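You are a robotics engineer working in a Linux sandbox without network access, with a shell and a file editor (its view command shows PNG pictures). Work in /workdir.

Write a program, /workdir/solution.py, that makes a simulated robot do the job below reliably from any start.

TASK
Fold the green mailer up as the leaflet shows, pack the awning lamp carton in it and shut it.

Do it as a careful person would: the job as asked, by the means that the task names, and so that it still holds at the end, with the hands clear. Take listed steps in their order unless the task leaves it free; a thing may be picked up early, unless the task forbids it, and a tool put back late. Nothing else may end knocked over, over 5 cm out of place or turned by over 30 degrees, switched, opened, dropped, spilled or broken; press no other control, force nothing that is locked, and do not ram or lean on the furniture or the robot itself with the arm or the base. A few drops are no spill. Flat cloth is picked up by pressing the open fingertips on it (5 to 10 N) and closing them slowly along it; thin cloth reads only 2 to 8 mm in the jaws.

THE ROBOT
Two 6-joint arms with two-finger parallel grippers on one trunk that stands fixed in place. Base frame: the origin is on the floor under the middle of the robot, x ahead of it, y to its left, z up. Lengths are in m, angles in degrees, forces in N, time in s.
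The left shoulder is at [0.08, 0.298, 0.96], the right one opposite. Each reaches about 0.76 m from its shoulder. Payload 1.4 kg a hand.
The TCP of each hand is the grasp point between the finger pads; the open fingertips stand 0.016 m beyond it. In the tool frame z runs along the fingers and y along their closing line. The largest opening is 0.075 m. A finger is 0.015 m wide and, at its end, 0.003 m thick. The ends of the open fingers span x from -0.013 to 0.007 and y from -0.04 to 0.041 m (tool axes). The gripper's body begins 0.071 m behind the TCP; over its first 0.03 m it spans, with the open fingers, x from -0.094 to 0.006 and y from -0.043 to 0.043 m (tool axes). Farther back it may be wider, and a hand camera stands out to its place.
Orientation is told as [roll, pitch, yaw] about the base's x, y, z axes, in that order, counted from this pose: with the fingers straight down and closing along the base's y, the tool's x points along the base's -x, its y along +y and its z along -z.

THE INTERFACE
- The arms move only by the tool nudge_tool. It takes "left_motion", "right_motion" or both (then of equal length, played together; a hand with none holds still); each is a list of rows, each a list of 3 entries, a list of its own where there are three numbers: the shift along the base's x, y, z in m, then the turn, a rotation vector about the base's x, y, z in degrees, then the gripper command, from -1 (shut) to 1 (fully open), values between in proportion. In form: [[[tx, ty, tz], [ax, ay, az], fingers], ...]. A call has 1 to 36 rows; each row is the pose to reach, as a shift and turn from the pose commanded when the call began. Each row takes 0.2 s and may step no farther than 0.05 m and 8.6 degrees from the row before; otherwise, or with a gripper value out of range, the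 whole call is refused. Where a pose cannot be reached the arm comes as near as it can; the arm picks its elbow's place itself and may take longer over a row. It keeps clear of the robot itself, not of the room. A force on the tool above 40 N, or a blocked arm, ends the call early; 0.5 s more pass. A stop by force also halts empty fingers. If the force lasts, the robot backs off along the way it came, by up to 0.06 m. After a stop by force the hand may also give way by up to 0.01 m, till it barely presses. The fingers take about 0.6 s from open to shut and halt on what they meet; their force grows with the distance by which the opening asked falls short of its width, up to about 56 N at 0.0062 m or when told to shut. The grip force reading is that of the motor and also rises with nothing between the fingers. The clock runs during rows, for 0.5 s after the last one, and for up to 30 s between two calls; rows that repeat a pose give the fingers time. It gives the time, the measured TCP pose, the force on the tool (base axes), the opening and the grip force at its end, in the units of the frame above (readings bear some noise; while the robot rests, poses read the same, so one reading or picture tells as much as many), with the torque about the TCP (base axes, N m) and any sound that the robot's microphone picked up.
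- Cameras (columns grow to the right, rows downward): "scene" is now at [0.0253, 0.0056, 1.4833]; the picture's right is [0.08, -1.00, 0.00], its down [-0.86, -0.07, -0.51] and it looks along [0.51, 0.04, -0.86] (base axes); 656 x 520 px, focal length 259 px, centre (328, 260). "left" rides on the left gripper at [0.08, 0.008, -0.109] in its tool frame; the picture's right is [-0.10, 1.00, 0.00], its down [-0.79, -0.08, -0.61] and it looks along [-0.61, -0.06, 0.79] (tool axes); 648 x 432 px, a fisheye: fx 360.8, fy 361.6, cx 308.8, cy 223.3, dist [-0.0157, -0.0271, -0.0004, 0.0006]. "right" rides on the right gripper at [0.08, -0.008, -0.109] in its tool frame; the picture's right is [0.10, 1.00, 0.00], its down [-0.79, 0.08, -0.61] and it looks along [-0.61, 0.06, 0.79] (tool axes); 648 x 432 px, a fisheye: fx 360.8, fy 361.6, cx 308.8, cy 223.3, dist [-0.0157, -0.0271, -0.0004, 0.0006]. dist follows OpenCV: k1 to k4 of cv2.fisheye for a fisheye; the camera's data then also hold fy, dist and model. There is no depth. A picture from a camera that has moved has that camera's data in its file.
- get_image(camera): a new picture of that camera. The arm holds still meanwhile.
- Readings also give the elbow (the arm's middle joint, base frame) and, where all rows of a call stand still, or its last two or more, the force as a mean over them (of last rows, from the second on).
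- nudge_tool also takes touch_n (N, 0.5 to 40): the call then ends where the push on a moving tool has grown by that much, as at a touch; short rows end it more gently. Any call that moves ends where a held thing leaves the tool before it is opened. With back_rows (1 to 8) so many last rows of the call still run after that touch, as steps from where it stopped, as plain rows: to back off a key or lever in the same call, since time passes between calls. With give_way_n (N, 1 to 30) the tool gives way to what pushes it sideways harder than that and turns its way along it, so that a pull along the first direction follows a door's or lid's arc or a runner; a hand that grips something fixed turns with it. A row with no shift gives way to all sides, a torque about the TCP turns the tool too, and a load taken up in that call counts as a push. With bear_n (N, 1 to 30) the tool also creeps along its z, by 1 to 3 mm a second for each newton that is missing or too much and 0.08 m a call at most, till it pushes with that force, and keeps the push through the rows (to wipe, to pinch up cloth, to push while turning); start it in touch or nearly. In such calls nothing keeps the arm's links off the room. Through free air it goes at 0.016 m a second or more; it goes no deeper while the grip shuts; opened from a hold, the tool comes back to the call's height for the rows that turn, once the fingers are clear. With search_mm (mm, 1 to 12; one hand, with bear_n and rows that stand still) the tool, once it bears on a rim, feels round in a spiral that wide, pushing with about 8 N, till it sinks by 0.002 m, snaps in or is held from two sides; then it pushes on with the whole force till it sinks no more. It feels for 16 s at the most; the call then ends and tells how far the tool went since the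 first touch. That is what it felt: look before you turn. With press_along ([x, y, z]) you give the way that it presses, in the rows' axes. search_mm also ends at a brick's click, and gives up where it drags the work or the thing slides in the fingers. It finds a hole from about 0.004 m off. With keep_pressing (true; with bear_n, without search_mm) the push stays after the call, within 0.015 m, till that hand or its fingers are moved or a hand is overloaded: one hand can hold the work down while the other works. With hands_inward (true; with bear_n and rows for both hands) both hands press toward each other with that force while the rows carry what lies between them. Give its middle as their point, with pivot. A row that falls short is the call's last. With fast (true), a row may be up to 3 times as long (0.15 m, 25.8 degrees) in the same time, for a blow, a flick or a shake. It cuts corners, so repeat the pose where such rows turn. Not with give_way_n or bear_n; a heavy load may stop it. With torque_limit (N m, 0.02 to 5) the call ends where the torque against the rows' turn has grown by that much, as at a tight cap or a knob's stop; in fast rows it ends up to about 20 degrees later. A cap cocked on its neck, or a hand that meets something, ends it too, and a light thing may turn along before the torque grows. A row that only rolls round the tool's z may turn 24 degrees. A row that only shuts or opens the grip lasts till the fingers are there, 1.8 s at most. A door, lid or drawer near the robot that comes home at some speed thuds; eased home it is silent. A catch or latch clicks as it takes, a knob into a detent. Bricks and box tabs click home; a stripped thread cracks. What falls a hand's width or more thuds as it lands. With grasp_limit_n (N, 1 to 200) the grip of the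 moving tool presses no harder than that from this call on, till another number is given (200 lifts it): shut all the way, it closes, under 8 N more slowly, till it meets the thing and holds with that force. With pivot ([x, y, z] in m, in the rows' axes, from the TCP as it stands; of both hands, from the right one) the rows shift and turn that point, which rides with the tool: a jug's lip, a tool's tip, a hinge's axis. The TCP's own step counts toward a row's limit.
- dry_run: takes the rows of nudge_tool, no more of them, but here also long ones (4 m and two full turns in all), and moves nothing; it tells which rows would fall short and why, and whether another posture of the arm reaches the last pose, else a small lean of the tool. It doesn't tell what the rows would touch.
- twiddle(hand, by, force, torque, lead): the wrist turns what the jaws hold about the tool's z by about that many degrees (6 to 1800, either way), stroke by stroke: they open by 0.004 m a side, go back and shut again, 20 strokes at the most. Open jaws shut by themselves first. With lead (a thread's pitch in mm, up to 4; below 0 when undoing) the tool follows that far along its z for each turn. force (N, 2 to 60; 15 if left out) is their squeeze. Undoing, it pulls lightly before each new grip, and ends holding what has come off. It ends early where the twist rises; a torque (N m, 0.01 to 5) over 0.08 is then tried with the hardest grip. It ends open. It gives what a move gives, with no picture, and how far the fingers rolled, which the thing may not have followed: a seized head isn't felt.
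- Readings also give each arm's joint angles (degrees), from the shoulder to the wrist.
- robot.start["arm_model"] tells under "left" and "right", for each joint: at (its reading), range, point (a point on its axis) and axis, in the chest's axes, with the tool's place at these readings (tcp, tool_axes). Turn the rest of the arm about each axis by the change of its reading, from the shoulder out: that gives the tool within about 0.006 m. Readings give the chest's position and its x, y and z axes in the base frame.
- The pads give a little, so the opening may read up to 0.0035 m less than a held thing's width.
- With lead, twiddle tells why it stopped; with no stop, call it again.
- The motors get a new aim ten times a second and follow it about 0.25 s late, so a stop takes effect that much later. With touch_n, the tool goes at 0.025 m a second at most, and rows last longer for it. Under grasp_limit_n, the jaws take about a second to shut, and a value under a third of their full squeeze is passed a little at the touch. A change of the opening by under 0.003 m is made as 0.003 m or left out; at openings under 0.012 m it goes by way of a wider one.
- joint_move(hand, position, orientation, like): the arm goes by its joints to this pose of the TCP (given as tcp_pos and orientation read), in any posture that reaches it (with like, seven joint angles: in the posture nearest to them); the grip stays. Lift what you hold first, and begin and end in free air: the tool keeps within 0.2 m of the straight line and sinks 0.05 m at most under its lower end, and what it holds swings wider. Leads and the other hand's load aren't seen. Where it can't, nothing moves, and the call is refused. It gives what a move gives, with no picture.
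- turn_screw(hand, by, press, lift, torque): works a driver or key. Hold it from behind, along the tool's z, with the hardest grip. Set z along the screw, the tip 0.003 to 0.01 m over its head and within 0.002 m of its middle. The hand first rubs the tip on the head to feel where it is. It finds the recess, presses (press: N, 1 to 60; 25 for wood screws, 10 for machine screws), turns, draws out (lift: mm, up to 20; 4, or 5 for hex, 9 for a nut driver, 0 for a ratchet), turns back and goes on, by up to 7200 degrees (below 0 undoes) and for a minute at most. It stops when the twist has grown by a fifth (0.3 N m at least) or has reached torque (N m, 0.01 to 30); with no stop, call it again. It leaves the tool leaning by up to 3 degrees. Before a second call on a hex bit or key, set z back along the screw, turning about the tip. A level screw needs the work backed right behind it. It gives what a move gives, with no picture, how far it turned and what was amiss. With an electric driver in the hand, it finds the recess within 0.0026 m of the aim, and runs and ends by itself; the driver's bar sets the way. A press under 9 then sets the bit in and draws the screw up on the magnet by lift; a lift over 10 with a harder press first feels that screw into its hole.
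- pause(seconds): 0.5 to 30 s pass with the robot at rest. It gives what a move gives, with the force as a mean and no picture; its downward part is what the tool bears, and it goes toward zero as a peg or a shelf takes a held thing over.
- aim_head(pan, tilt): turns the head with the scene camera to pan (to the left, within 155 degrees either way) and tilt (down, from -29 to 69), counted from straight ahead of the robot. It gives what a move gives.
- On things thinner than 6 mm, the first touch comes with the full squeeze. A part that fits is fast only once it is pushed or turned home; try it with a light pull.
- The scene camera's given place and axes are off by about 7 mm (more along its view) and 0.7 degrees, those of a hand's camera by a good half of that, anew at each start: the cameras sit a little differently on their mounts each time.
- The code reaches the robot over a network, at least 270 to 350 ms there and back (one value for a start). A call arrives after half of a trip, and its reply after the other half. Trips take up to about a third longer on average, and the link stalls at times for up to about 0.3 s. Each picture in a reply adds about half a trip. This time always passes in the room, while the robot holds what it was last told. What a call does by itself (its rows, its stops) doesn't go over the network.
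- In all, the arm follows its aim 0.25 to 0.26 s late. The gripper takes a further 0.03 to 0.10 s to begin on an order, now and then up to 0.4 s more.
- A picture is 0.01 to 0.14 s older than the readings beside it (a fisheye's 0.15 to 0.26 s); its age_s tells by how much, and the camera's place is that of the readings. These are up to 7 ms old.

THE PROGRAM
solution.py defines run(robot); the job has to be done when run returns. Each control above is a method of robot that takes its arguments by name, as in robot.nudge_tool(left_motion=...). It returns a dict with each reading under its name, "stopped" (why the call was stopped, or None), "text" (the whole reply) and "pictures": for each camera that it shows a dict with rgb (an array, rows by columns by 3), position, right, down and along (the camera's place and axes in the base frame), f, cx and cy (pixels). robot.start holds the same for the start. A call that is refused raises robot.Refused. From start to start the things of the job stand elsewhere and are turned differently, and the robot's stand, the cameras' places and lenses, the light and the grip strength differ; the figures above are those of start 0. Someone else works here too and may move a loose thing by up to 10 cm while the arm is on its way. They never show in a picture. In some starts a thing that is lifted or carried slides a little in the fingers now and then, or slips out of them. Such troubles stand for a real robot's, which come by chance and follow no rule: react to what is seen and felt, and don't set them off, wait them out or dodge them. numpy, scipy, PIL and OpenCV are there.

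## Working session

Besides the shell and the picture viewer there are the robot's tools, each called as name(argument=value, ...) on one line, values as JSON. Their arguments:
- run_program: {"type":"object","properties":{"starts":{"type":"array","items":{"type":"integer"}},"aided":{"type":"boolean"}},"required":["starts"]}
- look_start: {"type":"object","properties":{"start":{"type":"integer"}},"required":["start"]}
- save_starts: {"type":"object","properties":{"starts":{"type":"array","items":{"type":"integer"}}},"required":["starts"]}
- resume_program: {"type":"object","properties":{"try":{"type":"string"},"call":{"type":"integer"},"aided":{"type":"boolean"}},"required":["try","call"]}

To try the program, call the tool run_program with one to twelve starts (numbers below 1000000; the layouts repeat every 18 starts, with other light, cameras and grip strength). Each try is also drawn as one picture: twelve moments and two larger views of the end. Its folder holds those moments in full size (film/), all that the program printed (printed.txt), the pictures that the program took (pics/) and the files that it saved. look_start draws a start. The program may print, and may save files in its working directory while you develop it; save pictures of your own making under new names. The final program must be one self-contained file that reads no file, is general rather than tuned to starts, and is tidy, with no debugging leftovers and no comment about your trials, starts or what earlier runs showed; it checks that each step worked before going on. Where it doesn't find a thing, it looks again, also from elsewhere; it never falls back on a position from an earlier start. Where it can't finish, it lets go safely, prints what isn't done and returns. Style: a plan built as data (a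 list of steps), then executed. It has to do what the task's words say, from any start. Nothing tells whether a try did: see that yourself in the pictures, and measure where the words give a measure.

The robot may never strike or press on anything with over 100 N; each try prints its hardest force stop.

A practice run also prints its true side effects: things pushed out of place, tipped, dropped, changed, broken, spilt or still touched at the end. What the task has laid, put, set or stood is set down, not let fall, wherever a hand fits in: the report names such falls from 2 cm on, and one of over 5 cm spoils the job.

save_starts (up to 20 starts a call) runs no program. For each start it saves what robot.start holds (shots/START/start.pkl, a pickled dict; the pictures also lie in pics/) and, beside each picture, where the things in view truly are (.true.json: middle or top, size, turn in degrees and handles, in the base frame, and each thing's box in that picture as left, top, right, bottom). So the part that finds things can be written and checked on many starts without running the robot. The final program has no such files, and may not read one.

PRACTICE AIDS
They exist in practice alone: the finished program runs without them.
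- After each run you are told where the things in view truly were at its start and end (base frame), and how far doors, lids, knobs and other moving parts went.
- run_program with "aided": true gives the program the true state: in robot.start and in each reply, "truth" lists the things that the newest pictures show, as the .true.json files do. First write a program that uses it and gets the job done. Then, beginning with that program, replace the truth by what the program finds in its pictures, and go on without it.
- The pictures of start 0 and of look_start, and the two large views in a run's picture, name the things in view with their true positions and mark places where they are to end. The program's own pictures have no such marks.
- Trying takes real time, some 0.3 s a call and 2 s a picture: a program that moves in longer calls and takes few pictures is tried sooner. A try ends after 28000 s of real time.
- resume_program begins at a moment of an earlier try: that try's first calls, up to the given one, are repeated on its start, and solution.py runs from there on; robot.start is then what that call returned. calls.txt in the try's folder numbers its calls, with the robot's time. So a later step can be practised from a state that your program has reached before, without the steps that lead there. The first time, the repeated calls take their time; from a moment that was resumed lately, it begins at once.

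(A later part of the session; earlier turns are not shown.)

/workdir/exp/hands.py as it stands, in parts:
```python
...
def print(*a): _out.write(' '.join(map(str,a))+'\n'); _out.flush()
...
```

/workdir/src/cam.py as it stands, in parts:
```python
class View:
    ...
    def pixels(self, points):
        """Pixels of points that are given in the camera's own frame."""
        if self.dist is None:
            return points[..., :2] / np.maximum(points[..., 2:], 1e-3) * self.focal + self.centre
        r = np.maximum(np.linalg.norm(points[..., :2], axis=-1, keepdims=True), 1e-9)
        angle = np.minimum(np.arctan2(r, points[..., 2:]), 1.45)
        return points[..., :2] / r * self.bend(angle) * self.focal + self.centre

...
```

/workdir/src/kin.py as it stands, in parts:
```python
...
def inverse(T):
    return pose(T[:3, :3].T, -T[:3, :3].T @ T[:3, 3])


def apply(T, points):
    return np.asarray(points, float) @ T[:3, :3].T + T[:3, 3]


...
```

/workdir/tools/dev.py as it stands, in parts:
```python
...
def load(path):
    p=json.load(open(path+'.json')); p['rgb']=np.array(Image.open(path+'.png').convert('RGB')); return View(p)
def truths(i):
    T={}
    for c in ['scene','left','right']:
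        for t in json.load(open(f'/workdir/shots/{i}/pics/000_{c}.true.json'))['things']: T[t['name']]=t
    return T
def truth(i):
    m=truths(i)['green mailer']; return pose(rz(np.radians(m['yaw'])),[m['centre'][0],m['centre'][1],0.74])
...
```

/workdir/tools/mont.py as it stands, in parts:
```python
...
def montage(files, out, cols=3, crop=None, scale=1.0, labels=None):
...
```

```bash
cd /workdir && cat src/fit.py src/mount.py exp/hands.py exp/e9.py exp/fs.py tools/bx.sh tools/lg.sh tools/mont.py tools/dev.py
```

```text
def sample(image, pixels):
    shape = pixels.shape[:-1]
    flat = pixels.reshape(-1, 2).astype(np.float32)
    flat = np.pad(flat, ((0, -len(flat) % 256), (0, 0))).reshape(-1, 256, 2)
    values = cv2.remap(image, flat[..., 0], flat[..., 1], cv2.INTER_LINEAR, borderValue=0)
    return values.reshape(-1, *image.shape[2:])[:int(np.prod(shape))].reshape(*shape, *image.shape[2:])


class Colours:
    """What each pixel of a picture shows: green card, the table's wood, or anything bright enough to be background."""

    def __init__(self, rgb):
        r, g, b = cv2.split(cv2.GaussianBlur(rgb.astype(np.float32), (0, 0), 0.7))
        over_red, over_blue = (g - r) / (g + r + 12), (g - b) / (g + b + 12)
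        self.tint = g - r
        self.green = ((over_red > 0.09) & (over_blue > 0.05) & (over_blue > 0.3 * over_red) & (g > 22)).astype(np.float32)
        self.wood = ((over_red < -0.025) & (over_blue > 0.07) & (r > 70)).astype(np.float32)
        self.clear = np.maximum(self.wood, (over_red < 0.06) & (g > 100))


def silhouette(view, C, placed, names=PANELS):
    """Mask of the mailer as a camera sees it; C takes the mailer's frame to the camera's."""
    mask = np.zeros(view.rgb.shape[:2], np.uint8)
    for name in names:
        ring = apply(C @ placed[name], OUTLINES[name][2])
        if ring[:, 2].max() > 0:
            outline = np.round(np.clip(view.pixels(ring), -3000, 3000) * 8).astype(np.int32)
            cv2.fillPoly(mask, [outline], 1, shift=3)
    return mask.astype(np.float32)


def rim_points(view, C, placed, skip=()):
    """Points of the panels' rims that lie on the silhouette: (panel, point in the flat blank, outward in the picture)."""
    mask, found = silhouette(view, C, placed), []
    for name, (points, outward, _) in OUTLINES.items():
        if name in skip:
            continue
        T = C @ placed[name]
        sight = inverse(T)[:3, 3] - points
        upper = (sight[:, 2] > 0) ^ (np.sum(sight * outward, 1) > 0)
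        points = points + np.outer(np.where(upper, 0.5, -0.5), vec(0, 0, CARD))
        local = apply(T, points)
        at = view.pixels(local)
        along = view.pixels(apply(T, points + 0.001 * np.cross(outward, vec(0, 0, 1)))) - at
        normal = along[:, ::-1] * (1, -1) / (np.linalg.norm(along, axis=1, keepdims=True) + 1e-9)
        normal *= np.sign(np.sum(normal * (view.pixels(apply(T, points + 0.001 * outward)) - at), 1))[:, None]
        seen = (local[:, 2] > 0.25 * np.linalg.norm(local, axis=1)) & (np.linalg.norm(along, axis=1) > 0.1)
        seen &= np.all((at > 3) & (at < np.array(mask.shape[::-1]) - 4), 1)
        for distance in (2.5, 4.5, 7):
            seen &= sample(mask, at + distance * normal) < 0.3
        if seen.any():
            found.append((name, points[seen], normal[seen]))
    return found


def find_edges(colours, at, normal, reach):
    """How far along each normal the card really ends against the background; NaN where that is not seen."""
    steps = np.arange(-reach - 4, reach + 4.5, 1.0)
    lines = at[:, None] + steps[:, None] * normal[:, None]
    green, clear, tint = (sample(m, lines) for m in (colours.green, colours.clear, colours.tint))
    fall = tint[:, 3:-5] - tint[:, 5:-3]
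    valid = (green[:, 1:-7] > 0.5) & (clear[:, 7:-1] > 0.5) & (clear[:, 8:] > 0.5)
    padded = np.pad(fall, ((0, 0), (1, 1)), mode="edge")
    valid &= (fall >= padded[:, :-2]) & (fall >= padded[:, 2:]) & (fall > 6)
    score = np.where(valid, np.minimum(fall, 25) - np.abs(steps[4:-4]) * 12 / reach, -1e3)
    k, rows = score.argmax(1), np.arange(len(at))
    a, b, c = padded[rows, k], padded[rows, k + 1], padded[rows, k + 2]
    offset = steps[4:-4][k] + np.clip(0.5 * (a - c) / np.minimum(a - 2 * b + c, -1e-3), -0.5, 0.5)
    return np.where(valid.any(1), offset, np.nan)


class Fit:
    """Fits parameters, each of spread `sigma` about 0, so that the model's silhouette lies on the card's edges.
    `scenes` lists (view, function of the parameters giving mailer-to-camera); `shape` gives the crease angles."""

    def __init__(self, scenes, shape, sigma, start=None, reaches=(24, 12, 6, 3), skip=()):
        sigma = np.asarray(sigma, float)
        x = np.zeros(len(sigma)) if start is None else np.array(start, float)
        for view, _ in scenes:
            view.colours = getattr(view, "colours", None) or Colours(view.rgb)
        self.count, self.rms, information = 0, np.inf, np.eye(len(x))
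        for reach in reaches:
            placed = fold(shape(x))
            rims = [rim_points(view, camera(x), placed, skip) for view, camera in scenes]
            if not any(rims):
                break

            def project(y):
                moved = fold(shape(y))
                return [view.pixels(apply(camera(y), np.vstack([apply(moved[n], p) for n, p, _ in rim])))
                        for (view, camera), rim in zip(scenes, rims) if rim]

            at, normals = project(x), [np.vstack([r[2] for r in rim]) for rim in rims if rim]
            seen = [view for (view, _), rim in zip(scenes, rims) if rim]
            offset = np.concatenate([find_edges(v.colours, a, n, reach) for v, a, n in zip(seen, at, normals)])
            at, normal, good = np.vstack(at), np.vstack(normals), np.isfinite(offset)
            J = np.column_stack([np.sum((np.vstack(project(x + 1e-3 * d)) - at) * normal, 1) / 1e-3
                                 for d in np.diag(sigma)])[good]
            offset, step = offset[good], np.zeros(len(x))
            for width in np.geomspace(reach, max(0.6, reach / 8), 6):
                weight = 1 / (1 + ((offset - J @ step) / width) ** 2) ** 2 / (4 * max(1.0, reach / 6) ** 2)
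                information = J.T @ (J * weight[:, None]) + np.eye(len(x))
                step = np.linalg.solve(information, J.T @ (weight * offset) - x / sigma)
            x = x + step * sigma
            miss = np.abs(offset - J @ step)
            self.count, self.rms = int((miss < 1.5).sum()), np.sqrt(np.mean(np.minimum(miss, 1.5) ** 2)) if len(miss) else np.inf
        self.x, self.covariance = x, np.linalg.inv(information) * np.outer(sigma, sigma)


def nudged(x, pivot=(0, 0, 0)):
    """A small motion: x[:3] shifts, x[3:6] turns about the pivot."""
    R = turn(x[3:6])
    return pose(R, np.asarray(pivot) - R @ pivot + x[:3])


def best_overlap(view, cameras, placed):
    """Which of several mailer-to-camera poses puts the card on green and its surroundings on wood."""
    view.colours = getattr(view, "colours", None) or Colours(view.rgb)
    rim = rim_points(view, cameras[0], placed)
    if not rim:
        return 0
    points = np.vstack([apply(placed[n], p) for n, p, _ in rim])[::2]
    normal = np.vstack([r[2] for r in rim])[::2]
    sign = cv2.GaussianBlur(view.colours.green - view.colours.wood, (0, 0), 3)
    at = view.pixels(np.array([apply(C, points) for C in cameras]))
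    return int(np.argmax((sample(sign, at - 7 * normal) - sample(sign, at + 7 * normal)).sum(1)))


# A finger's outline as its hand's camera sees it: (x, outward from the pad's face, z) in the tool frame.
FINGER_OUTLINE = np.array([(0.006, 0.025, -0.055), (0.006, 0.0073, -0.0111), (0.006, 0.0025, 0.0159),
                           (0.006, -0.0004, 0.0147), (-0.0076, 0.0002, 0.016), (-0.043, 0.0008, -0.031)])


def nominal_mount(side):
    s = MIRROR[side]
    axes = np.column_stack([(0.0975 * s, 0.995, 0), (-0.7865, 0.077 * s, -0.613), (-0.61, 0.0595 * s, 0.79)])
    return pose(Rotation.from_matrix(axes).as_matrix(), (0.08, -0.0078 * s, -0.1096))


def finger_rim(opening, outline=FINGER_OUTLINE, counts=(10, 12, 4, 5, 20)):
    """Points on both fingers' outlines, with a neighbour farther along each and the side on which the finger lies."""
    starts = np.vstack([np.linspace(a, b, 2 * n + 1)[1::2] for a, b, n in zip(outline, outline[1:], counts)])
    ends = starts + 1e-4 * np.repeat([unit(d) for d in np.diff(outline, axis=0)], counts, axis=0)
    both = [np.vstack([(p + (0, opening / 2, 0)) * (1, s, 1) for s in (1, -1)]) for p in (starts, ends)]
    return both[0], both[1], np.repeat([1, -1], len(starts))


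def fit_mount(view, side, opening):
    """The camera's true pose on its hand, from where it sees the open fingers; also how many edge points agree."""
    light = np.log(cv2.GaussianBlur(view.rgb.astype(np.float32).max(2), (0, 0), 0.8) + 25)
    points, onward, sense = finger_rim(opening)
    sigma = vec(0.004, 0.004, 0.004, 0.007, 0.007, 0.007)

    def project(x, p=points):
        return view.pixels(apply(inverse(nominal_mount(side) @ nudged(x)), p))

    along = project(np.zeros(6), onward) - project(np.zeros(6))
    normal = along[:, ::-1] * (1, -1) * -sense[:, None] / np.linalg.norm(along, axis=1, keepdims=True)
    across = np.arange(-0.012, 0.0121, 0.0015)
    trials = [vec(a, b, c, 0, 0, 0) for a in across for b in across for c in across[::2]]
    at = np.array([project(x) for x in trials])
    x = trials[np.argmax(np.minimum(sample(light, at + 4 * normal) - sample(light, at - 4 * normal), 0.4).sum(1))]
    for reach in (8, 4, 3):
        at, steps = project(x), np.arange(-reach - 1, reach + 1.1, 0.25)
        profile = np.exp(sample(light, at[:, None] + steps[:, None] * normal[:, None]))
        rise = profile[:, 8:] - profile[:, :-8]
        offset, good = steps[4:-4][rise.argmax(1)], rise.max(1) > 10
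        J = np.column_stack([np.sum((project(x + 1e-3 * d) - at) * normal, 1) / 1e-3 for d in np.diag(sigma)])
        step = np.zeros(6)
        for width in (reach, 2, 1, 1):
            weight = good / (1 + ((offset - J @ step) / width) ** 2) ** 2
            step = np.linalg.solve(J.T @ (J * weight[:, None]) + np.eye(6), J.T @ (weight * offset) - x / sigma)
        x = x + step * sigma
    fit_mount.debug = (x, np.where(good, offset - J @ step, np.nan), normal)
    return nominal_mount(side) @ nudged(x), int(np.sum(good & (np.abs(offset - J @ step) < 1)))
import pickle
np.set_printoptions(precision=4, suppress=True, linewidth=170)
FRICTION=np.radians([0.4,0.88,0.95,1.05,0.95,1.0])
STIFF=vec(75,75,75,13,13,10)
KEYS=('cmd','want','lead','dq','grip','ang','box','calls','push','at','mount','tilt')
_out=open('log.txt','w')
def print(*a): _out.write(' '.join(map(str,a))+'\n'); _out.flush()
TIP=vec(0,0,0.016)
GRID=[vec(0,0,0,a,b,c)*np.pi/180 for a in sorted(np.arange(-7.5,7.6,1.5),key=abs) for b in sorted(np.arange(-7.5,7.6,1.5),key=abs) for c in (0,-4,4)]
SHORT={'front wall':'front','back wall':'back','lid':'lid','tuck flap':'flap'}
for _s in SIDES:
    SHORT.update({_s+' front ear':_s+' front ear',_s+' back ear':_s+' back ear',_s+' outer wall':_s+' outer',_s+' wall top':_s+' top',_s+' inner wall':_s+' inner',_s+' lid wing':_s+' wing'})
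def tool(tip,pointing,back,at=TIP):
    R=aim(pointing,back); return pose(R,np.asarray(tip,float)-R@at)
class Hands:
    def __init__(self, robot, state=None):
        self.robot=robot; self.last=robot.start; self.log=[]; self.t0=time.time()
        self.cmd={s:read_pose(robot.start,s) for s in SIDES}
        self.want={s:solve(s,self.cmd[s])[0] for s in SIDES}
        self.lead={s:np.zeros(6) for s in SIDES}
        self.dq={s:np.zeros(6) for s in SIDES}
        self.grip={s:1.0 for s in SIDES}; self.ang={}; self.box=None; self.calls=0
        self.push={s:np.zeros(3) for s in SIDES}; self.at={s:TIP for s in SIDES}
        if state: self.__dict__.update(pickle.loads(state))
        else: self.mount={s:fit_mount(View(robot.start['pictures'][s]),s,0.075)[0] for s in SIDES}
        self.note(robot.start); self.states={}
    def note(self,r):
        for t in r.get('truth') or []:
            n=t['name'][13:]
            if t['name']=='green mailer': self.box=pose(rz(np.radians(t['yaw'])),[t['centre'][0],t['centre'][1],0.74]); self.tilt=(t['tilt'],t['centre'][2])
            elif n in SHORT: self.ang[SHORT[n]]=t['now']
            elif 'carton' in t['name']: self.carton=t
    def mark(self):
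        self.calls+=1
        self.states[self.calls]=pickle.dumps({k:getattr(self,k) for k in KEYS})
    def true(self,s): return forward(s,solve(s,read_pose(self.last,s))[0]+self.dq[s])
    def wanted(self,s): return inverse(self.box)@forward(s,self.want[s]+self.dq[s])
    def tip(self,s): return apply(inverse(self.box)@self.true(s),self.at[s])
    def show(self,tag,sides=SIDES):
        print(f"[{self.calls}] {tag} t={self.last['time_s']} box",self.box[:2,3].round(3),round(np.degrees(np.arctan2(self.box[1,0],self.box[0,0]))),self.tilt,
              ' '.join(f"{s[0]}{(self.tip(s)*1000).round(1)} F{(self.box[:3,:3].T@self.last[s+'_wrist_force']).round(0).astype(int)}" for s in sides),
              {k:round(v) for k,v in self.ang.items() if abs(v)>1.5})
    def play(self,qs,grips=None,push=None,**kw):
        P={}
        for s,Q in qs.items():
            P[s]=[self.cmd[s]]; F0=self.push[s]; F1=self.box[:3,:3]@np.array(push[s],float) if s in (push or {}) else F0
            for i,q in enumerate(Q):
                self.lead[s]=np.clip(self.lead[s]+(q-self.want[s])/np.radians(0.25),-1,1); self.want[s]=q
                J=jacobian(s,q); lever=forward(s,q)[:3,:3]@self.at[s]; F=F0+(F1-F0)*min(1,(i+1)/min(len(Q),3))
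                P[s].append(forward(s,np.clip(q+FRICTION*self.lead[s]+J.T@np.r_[F,np.cross(lever,F)]/STIFF,JOINT_LOW,JOINT_HIGH)))
            self.push[s]=F1
        rows={s:[] for s in qs}
        for i in range(len(Q)):
            n=max(int(max(d/0.048,np.degrees(a)/8.3))+1 for d,a in (gap(P[s][i],P[s][i+1]) for s in qs))
            for s in qs: rows[s]+=[blend(P[s][i],P[s][i+1],(k+1)/n) for k in range(n)]
        for k in range(0,len(rows[s]),36):
            args={}
            for s in qs:
                C=self.cmd[s]; g=self.grip[s]=(grips or {}).get(s,self.grip[s])
                args[s+'_motion']=[[(T[:3,3]-C[:3,3]).tolist(),np.degrees(rotvec(T[:3,:3]@C[:3,:3].T)).tolist(),float(g)] for T in rows[s][k:k+36]]
                self.cmd[s]=rows[s][k:k+36][-1]
            r=self.robot.nudge_tool(**args,**kw); self.last=r; self.note(r); self.mark()
            if r['stopped']:
                for o in SIDES: self.cmd[o]=read_pose(r,o); self.push[o]=np.zeros(3); self.lead[o]=np.zeros(6); self.want[o]=solve(o,self.cmd[o])[0]
            extra=[l for l in r['text'].split('\n') if not l.startswith(('left_','right_','chest','head','time_s','stops so far','left joints','right joints'))]
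            if extra: print('TEXT',extra)
            self.log.append(dict(kind='move',qs=qs,cmd=dict(self.cmd),lead=dict(self.lead),real=time.time()-self.t0,r={k:v for k,v in r.items() if k not in('pictures',)}))
        return r
    def go(self,ways,grips=None,push=None,step=0.035,ang=6.5,hold=0,frame=None,**kw):
        """ways: side -> pose or list of poses in the box frame (lists of equal length)"""
        F=self.box if frame is None else frame
        ways={s:[F@T for T in (w if isinstance(w,list) else [w])] for s,w in ways.items()}
        at={s:forward(s,self.want[s]+self.dq[s]) for s in ways}; qs={s:[] for s in ways}
        for k in range(len(next(iter(ways.values())))):
            n=1
            for s in ways:
                d,a=gap(at[s],ways[s][k]); n=max(n,int(np.ceil(d/step)),int(np.ceil(np.degrees(a)/ang)))
            for s in ways:
                for i in range(n):
                    q,room=solve(s,blend(at[s],ways[s][k],(i+1)/n))
                    if room<0 and i==n-1: print('NO ROOM',s,np.degrees(q).round(0),room)
                    qs[s].append(np.clip(q-self.dq[s],JOINT_LOW,JOINT_HIGH))
                at[s]=ways[s][k]
        for s in qs: qs[s]+=[qs[s][-1]]*hold
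        return self.play(qs,grips,push,**kw)
    def pic(self,cam):
        r=self.robot.get_image(camera=cam); self.note(r); self.mark()
        self.log.append(dict(kind='pic',cam=cam,pic=r['pictures'][cam],cmd=dict(self.cmd),lead=dict(self.lead),real=time.time()-self.t0,box=self.box,ang=dict(self.ang),r={k:v for k,v in self.last.items() if k not in('pictures','truth')}))
        return View(r['pictures'][cam])
    def locate(self,s,first=False):
        V=self.pic(s); Tr=read_pose(self.last,s); q=solve(s,Tr)[0]; M=self.mount[s]
        dq0=self.dq[s]; C0=inverse(forward(s,q+dq0)@M)@self.box
        x0=np.zeros(6)
        if first:
            k=best_overlap(V,[nudged(x)@C0 for x in GRID],fold(self.ang))
            F=Fit([(V,lambda x:nudged(x)@C0)],lambda x:self.ang,[0.015]*3+[0.07]*3,GRID[k],reaches=(24,16,10,6))
            x0=solve(s,self.box@inverse(nudged(F.x)@C0)@inverse(M))[0]-q-dq0
        F=Fit([(V,lambda x:inverse(forward(s,q+dq0+x)@M)@self.box)],lambda x:self.ang,np.radians([1,1,1,2,2,2])*(3 if first else 1),x0,reaches=(20,12,6,3))
        before=self.tip(s)
        if F.count>30: self.dq[s]=dq0+F.x
        print('locate',s,F.count,round(F.rms,2),np.degrees(self.dq[s]).round(1),'tip moved',((self.tip(s)-before)*1000).round(1))
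        self.states[self.calls]=pickle.dumps({k:getattr(self,k) for k in KEYS})
    def save(self):
        pickle.dump(dict(log=self.log,states=self.states),open('log.pkl','wb')); print('real',time.time()-self.t0)
def pad(R,outward,opening=0.075):
    """inner end edge of the finger that lies toward `outward`"""
    return vec(0,np.sign(R[:,1]@np.array(outward,float))*opening/2,0.0155)
def run(robot):
    H=Hands(robot,globals().get('STATE'))
    try: main(H)
    except Exception:
        import traceback; print(traceback.format_exc())
    H.save()
up=vec(0,0,1)
def leaning(out,back,t):
    """t>0: the wrist leans to the outside (fingers point inward)"""
    a=np.radians(t); return aim(-np.sin(a)*out-np.cos(a)*up,back)
def trick(H,s,name,hinge,out,L,back,squeeze,press,t0,w1,tilts=(15,40),first=False,gap=0.004):
    hinge=vec(*hinge); out=vec(*out); print('---',name,squeeze,press,t0,w1)
    def T(r,z,t,w):
        R=leaning(out,back,t); H.at[s]=pad(R,-out,w); return pose(R,hinge+out*r+up*z-R@H.at[s])
    def say(tag):
        P=inverse(H.box)@H.true(s); w=H.last[s+'_opening']; i=apply(P,pad(P[:3,:3],-out,w)); o=apply(P,pad(P[:3,:3],out,w))
        print(f"{tag}: in {(i-hinge)@out*1e3:.1f},{i[2]*1e3:.1f} out {((o-hinge)@out-L)*1e3:.1f},{o[2]*1e3:.1f} w {w*1e3:.1f} g {H.last[s+'_gripper_force']} Fz {H.last[s+'_wrist_force'][2]} ang {H.ang.get(name)} box {(H.box[:2,3]*1e3).round()}")
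    r0=L+gap-0.075; B=H.box
    H.go({s:T(r0,0.06,t0,0.075)},{s:1},step=0.045,ang=8)
    if first: H.locate(s,True)
    H.go({s:T(r0,0.02,t0,0.075)},step=0.02); H.locate(s); B=H.box
    H.go({s:[T(r0,0.008,t0,0.075),T(r0,0.003,t0,0.075)]},step=0.005); A=T(r0,0.003,t0,0.075); H.at[s]=TIP
    H.go({s:A},push={s:(0,0,-press)},hold=2); say('pressed')
    H.go({s:A},{s:w1/0.0375-1},hold=2,grasp_limit_n=200,frame=B); say('narrowed')
    w=H.last[s+'_opening']; r0+=(0.075-w)/2; at=t0
    for t in tilts:
        H.go({s:[T(r0,0.003+0.0025*np.sin(np.radians(max(0,-a))),a,w) for a in np.linspace(at,-t,int(np.ceil((t+at)/4))+1)[1:]]},{s:-1},grasp_limit_n=squeeze,frame=B); say(f'tilt {t}'); at=-t
    H.go({s:[T(r0,0.008,at,w),T(r0,0.04,at,w),T(r0,0.07,at/2,w)]},{s:1},push={s:(0,0,0)},frame=B,grasp_limit_n=200); say('up')
SPOT={'left back ear':((-0.105,0.093,0),(-1,0,0),0.0624,(0,-1,0)),'left front ear':((-0.105,-0.093,0),(-1,0,0),0.0624,(0,-1,0)),
      'right front ear':((0.105,-0.093,0),(1,0,0),0.0624,(0,-1,0)),'left inner':((-0.1782,0,0),(-1,0,0),0.061,(0,-1,0)),
      'right inner':((0.1782,0,0),(1,0,0),0.061,(0,-1,0)),'front':((-0.03,-0.0665,0),(0,-1,0),0.0629,(-1,0,0))}
def main(H):
    v=0 if H.box[1,3]>0.25 else 3
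    sets={0:[(6,14,2,0.064),(8,16,2,0.066),(5,14,1,0.064),(6,14,3,0.062),(8,16,2,0.064),(8,16,2,0.064)],
          3:[(10,16,2,0.066),(4,12,2,0.064),(8,14,1,0.066),(6,14,2,0.064),(12,16,2,0.068),(6,16,2,0.064)]}[v]
    for k,(name,p) in enumerate(zip(['left back ear','left inner','left front ear','right inner','right front ear','front'],sets)):
        trick(H,'left',name,*SPOT[name],*p,first=k==0)
FS= {4: 266.5, 22: 270.3, 40: 325.8, 58: 267.6, 76: 299.3, 94: 260.4, 7: 287.8, 25: 269.6, 43: 267.7, 61: 271.6, 79: 280.6, 97: 271.5}
tools/build.sh src/kin.py src/cam.py src/model.py src/fit.py src/mount.py exp/hands.py exp/fs.py "$@"
#!/bin/bash
for d in "$@"; do echo "== $d"; sed -e 's/ (0, 0.74[12])//' -e 's/  */ /g' -e 's/\[ /[/g' -e "s/'//g" -e 's/right /R/g' -e 's/left /L/g' $d/log.txt | cut -c1-230; done
import sys, numpy as np
from PIL import Image, ImageDraw
def montage(files, out, cols=3, crop=None, scale=1.0, labels=None):
    ims=[]
    for i,f in enumerate(files):
        im=Image.open(f).convert('RGB') if isinstance(f,str) else Image.fromarray(f)
        if crop: im=im.crop(crop)
        if scale!=1: im=im.resize((int(im.width*scale),int(im.height*scale)),Image.LANCZOS)
        d=ImageDraw.Draw(im); t=labels[i] if labels else (f if isinstance(f,str) else str(i))
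        d.rectangle((0,0,6*len(t)+4,12),fill=(0,0,0)); d.text((2,0),t,fill=(255,255,0))
        ims.append(im)
    w=max(i.width for i in ims); h=max(i.height for i in ims)
    rows=(len(ims)+cols-1)//cols
    M=Image.new('RGB',(w*cols,h*rows))
    for k,im in enumerate(ims): M.paste(im,((k%cols)*w,(k//cols)*h))
    M.save(out)
import pickle,json,sys,os,glob
sys.path.insert(0,'/workdir/tools')
from mont import montage
from PIL import Image, ImageDraw
for f in ['kin','cam','model','fit','mount']: exec(open(f'/workdir/src/{f}.py').read())
np.set_printoptions(precision=4,suppress=True,linewidth=200)
def load(path):
    p=json.load(open(path+'.json')); p['rgb']=np.array(Image.open(path+'.png').convert('RGB')); return View(p)
def truths(i):
    T={}
    for c in ['scene','left','right']:
        for t in json.load(open(f'/workdir/shots/{i}/pics/000_{c}.true.json'))['things']: T[t['name']]=t
    return T
def truth(i):
    m=truths(i)['green mailer']; return pose(rz(np.radians(m['yaw'])),[m['centre'][0],m['centre'][1],0.74])
def overlay(V,C,angles={},scale=2):
    im=cv2.resize(V.rgb,None,fx=scale,fy=scale,interpolation=cv2.INTER_CUBIC); placed=fold(angles)
    for n in PANELS:
        px=V.pixels(apply(C@placed[n],OUTLINES[n][0]+[0,0,CARD/2]))
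        for p in px: 
            if abs(p).max()<2000: cv2.circle(im,tuple(np.round(((p+0.5)*scale-0.5)*8).astype(int).tolist()),6,(255,0,0),-1,cv2.LINE_AA,3)
    return im
GRID=[vec(0,0,0,a,b,c)*np.pi/180 for a in sorted(np.arange(-7.5,7.6,1.5),key=abs) for b in sorted(np.arange(-7.5,7.6,1.5),key=abs) for c in (0,-3,3)]
def handfit(V,B,angles={}):
    C0=inverse(V.T)@B
    cam=lambda x: nudged(x)@C0
    k=best_overlap(V,[cam(x) for x in GRID],fold(angles))
    F=Fit([(V,cam)],lambda x:angles,[0.015]*3+[0.07]*3,GRID[k],reaches=(24,16,10,6,3,3))
    return F,cam(F.x)
```

View /workdir/start0/pics/000_scene.png

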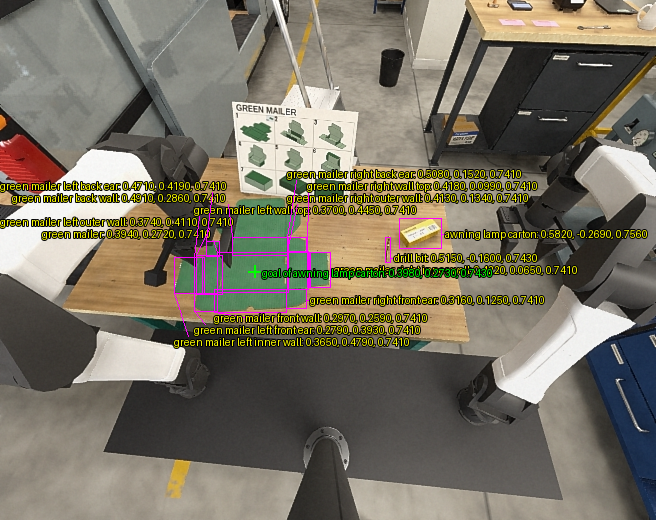

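```bash
cd /workdir && cat > tools/t_layouts.py <<'E'
exec(open('/workdir/tools/dev.py').read())
ims=[]
for i in range(18):
    V=load(f'/workdir/shots/{i}/pics/000_scene'); n=300; 
    X,Y=np.meshgrid(np.linspace(1.0,0,n),np.linspace(0.6,-0.6,360),indexing='ij')
    P=np.dstack([X,Y,np.full_like(X,0.74)]); px=V.pixels(apply(inverse(V.T),P.reshape(-1,3))).reshape(n,360,2).astype(np.float32)
    im=cv2.remap(V.rgb,px[...,0],px[...,1],cv2.INTER_LINEAR)
    f=lambda x,y:(int((0.6-y)*300),int((1-x)*300))
    cv2.rectangle(im,f(0.158,0.436),f(0,-0.436),(255,0,0),1)
    for y in (0.3,-0.3): cv2.circle(im,f(0.06,y),int(0.53*300),(0,0,255),1)
    T=truths(i); B=truth(i)
    print(i,{k:(apply(inverse(B),t['centre'])[:2].round(2).tolist(),np.round(t['centre'][:2],2).tolist(),t.get('yaw')) for k,t in T.items() if not k.startswith('green')})
    ims.append(im)
montage(ims,'/workdir/out/lay.png',cols=5)
E
python3 tools/t_layouts.py
```

```text
0 {'awning lamp carton': ([0.56, 0.11], [0.58, -0.27], -59.0), 'drill bit': ([0.44, 0.06], [0.52, -0.16], -7.0)}
1 {'awning lamp carton': ([0.31, 0.41], [0.49, -0.6], 157.0), 'drill bit': ([0.29, 0.16], [0.32, -0.41], -52.0)}
2 {'awning lamp carton': ([0.2, 0.23], [0.61, -0.01], 179.0)}
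3 {'awning lamp carton': ([0.21, 0.29], [0.63, -0.02], -13.0), 'drill bit': ([0.36, 0.2], [0.52, -0.16], -7.0)}
4 {'awning lamp carton': ([0.2, 0.41], [0.74, -0.24], -81.0)}
5 {'awning lamp carton': ([0.31, 0.19], [0.52, -0.09], 15.0)}
6 {'awning lamp carton': ([0.06, 0.31], [0.54, -0.08], -94.0), 'drill bit': ([0.22, 0.23], [0.42, -0.21], -7.0)}
7 {'awning lamp carton': ([0.34, 0.42], [0.77, -0.13], -43.0)}
8 {'awning lamp carton': ([0.26, 0.53], [0.67, -0.17], 47.0), 'drill bit': ([0.26, 0.26], [0.42, -0.06], -7.0)}
9 {'awning lamp carton': ([0.52, 0.32], [0.64, -0.24], -47.0)}
10 {'awning lamp carton': ([0.32, 0.11], [0.52, 0.04], 37.0)}
11 {'awning lamp carton': ([0.12, 0.23], [0.48, -0.12], -83.0)}
12 {'awning lamp carton': ([0.26, 0.14], [0.54, 0.04], -152.0)}
13 {'awning lamp carton': ([0.35, 0.37], [0.7, -0.13], 59.0)}
14 {'awning lamp carton': ([0.31, 0.35], [0.6, -0.14], 173.0)}
15 {'awning lamp carton': ([0.39, 0.11], [0.73, -0.15], 116.0)}
16 {'awning lamp carton': ([0.51, 0.1], [0.63, -0.25], -169.0)}
17 {'awning lamp carton': ([0.4, 0.07], [0.65, -0.02], 143.0)}
```

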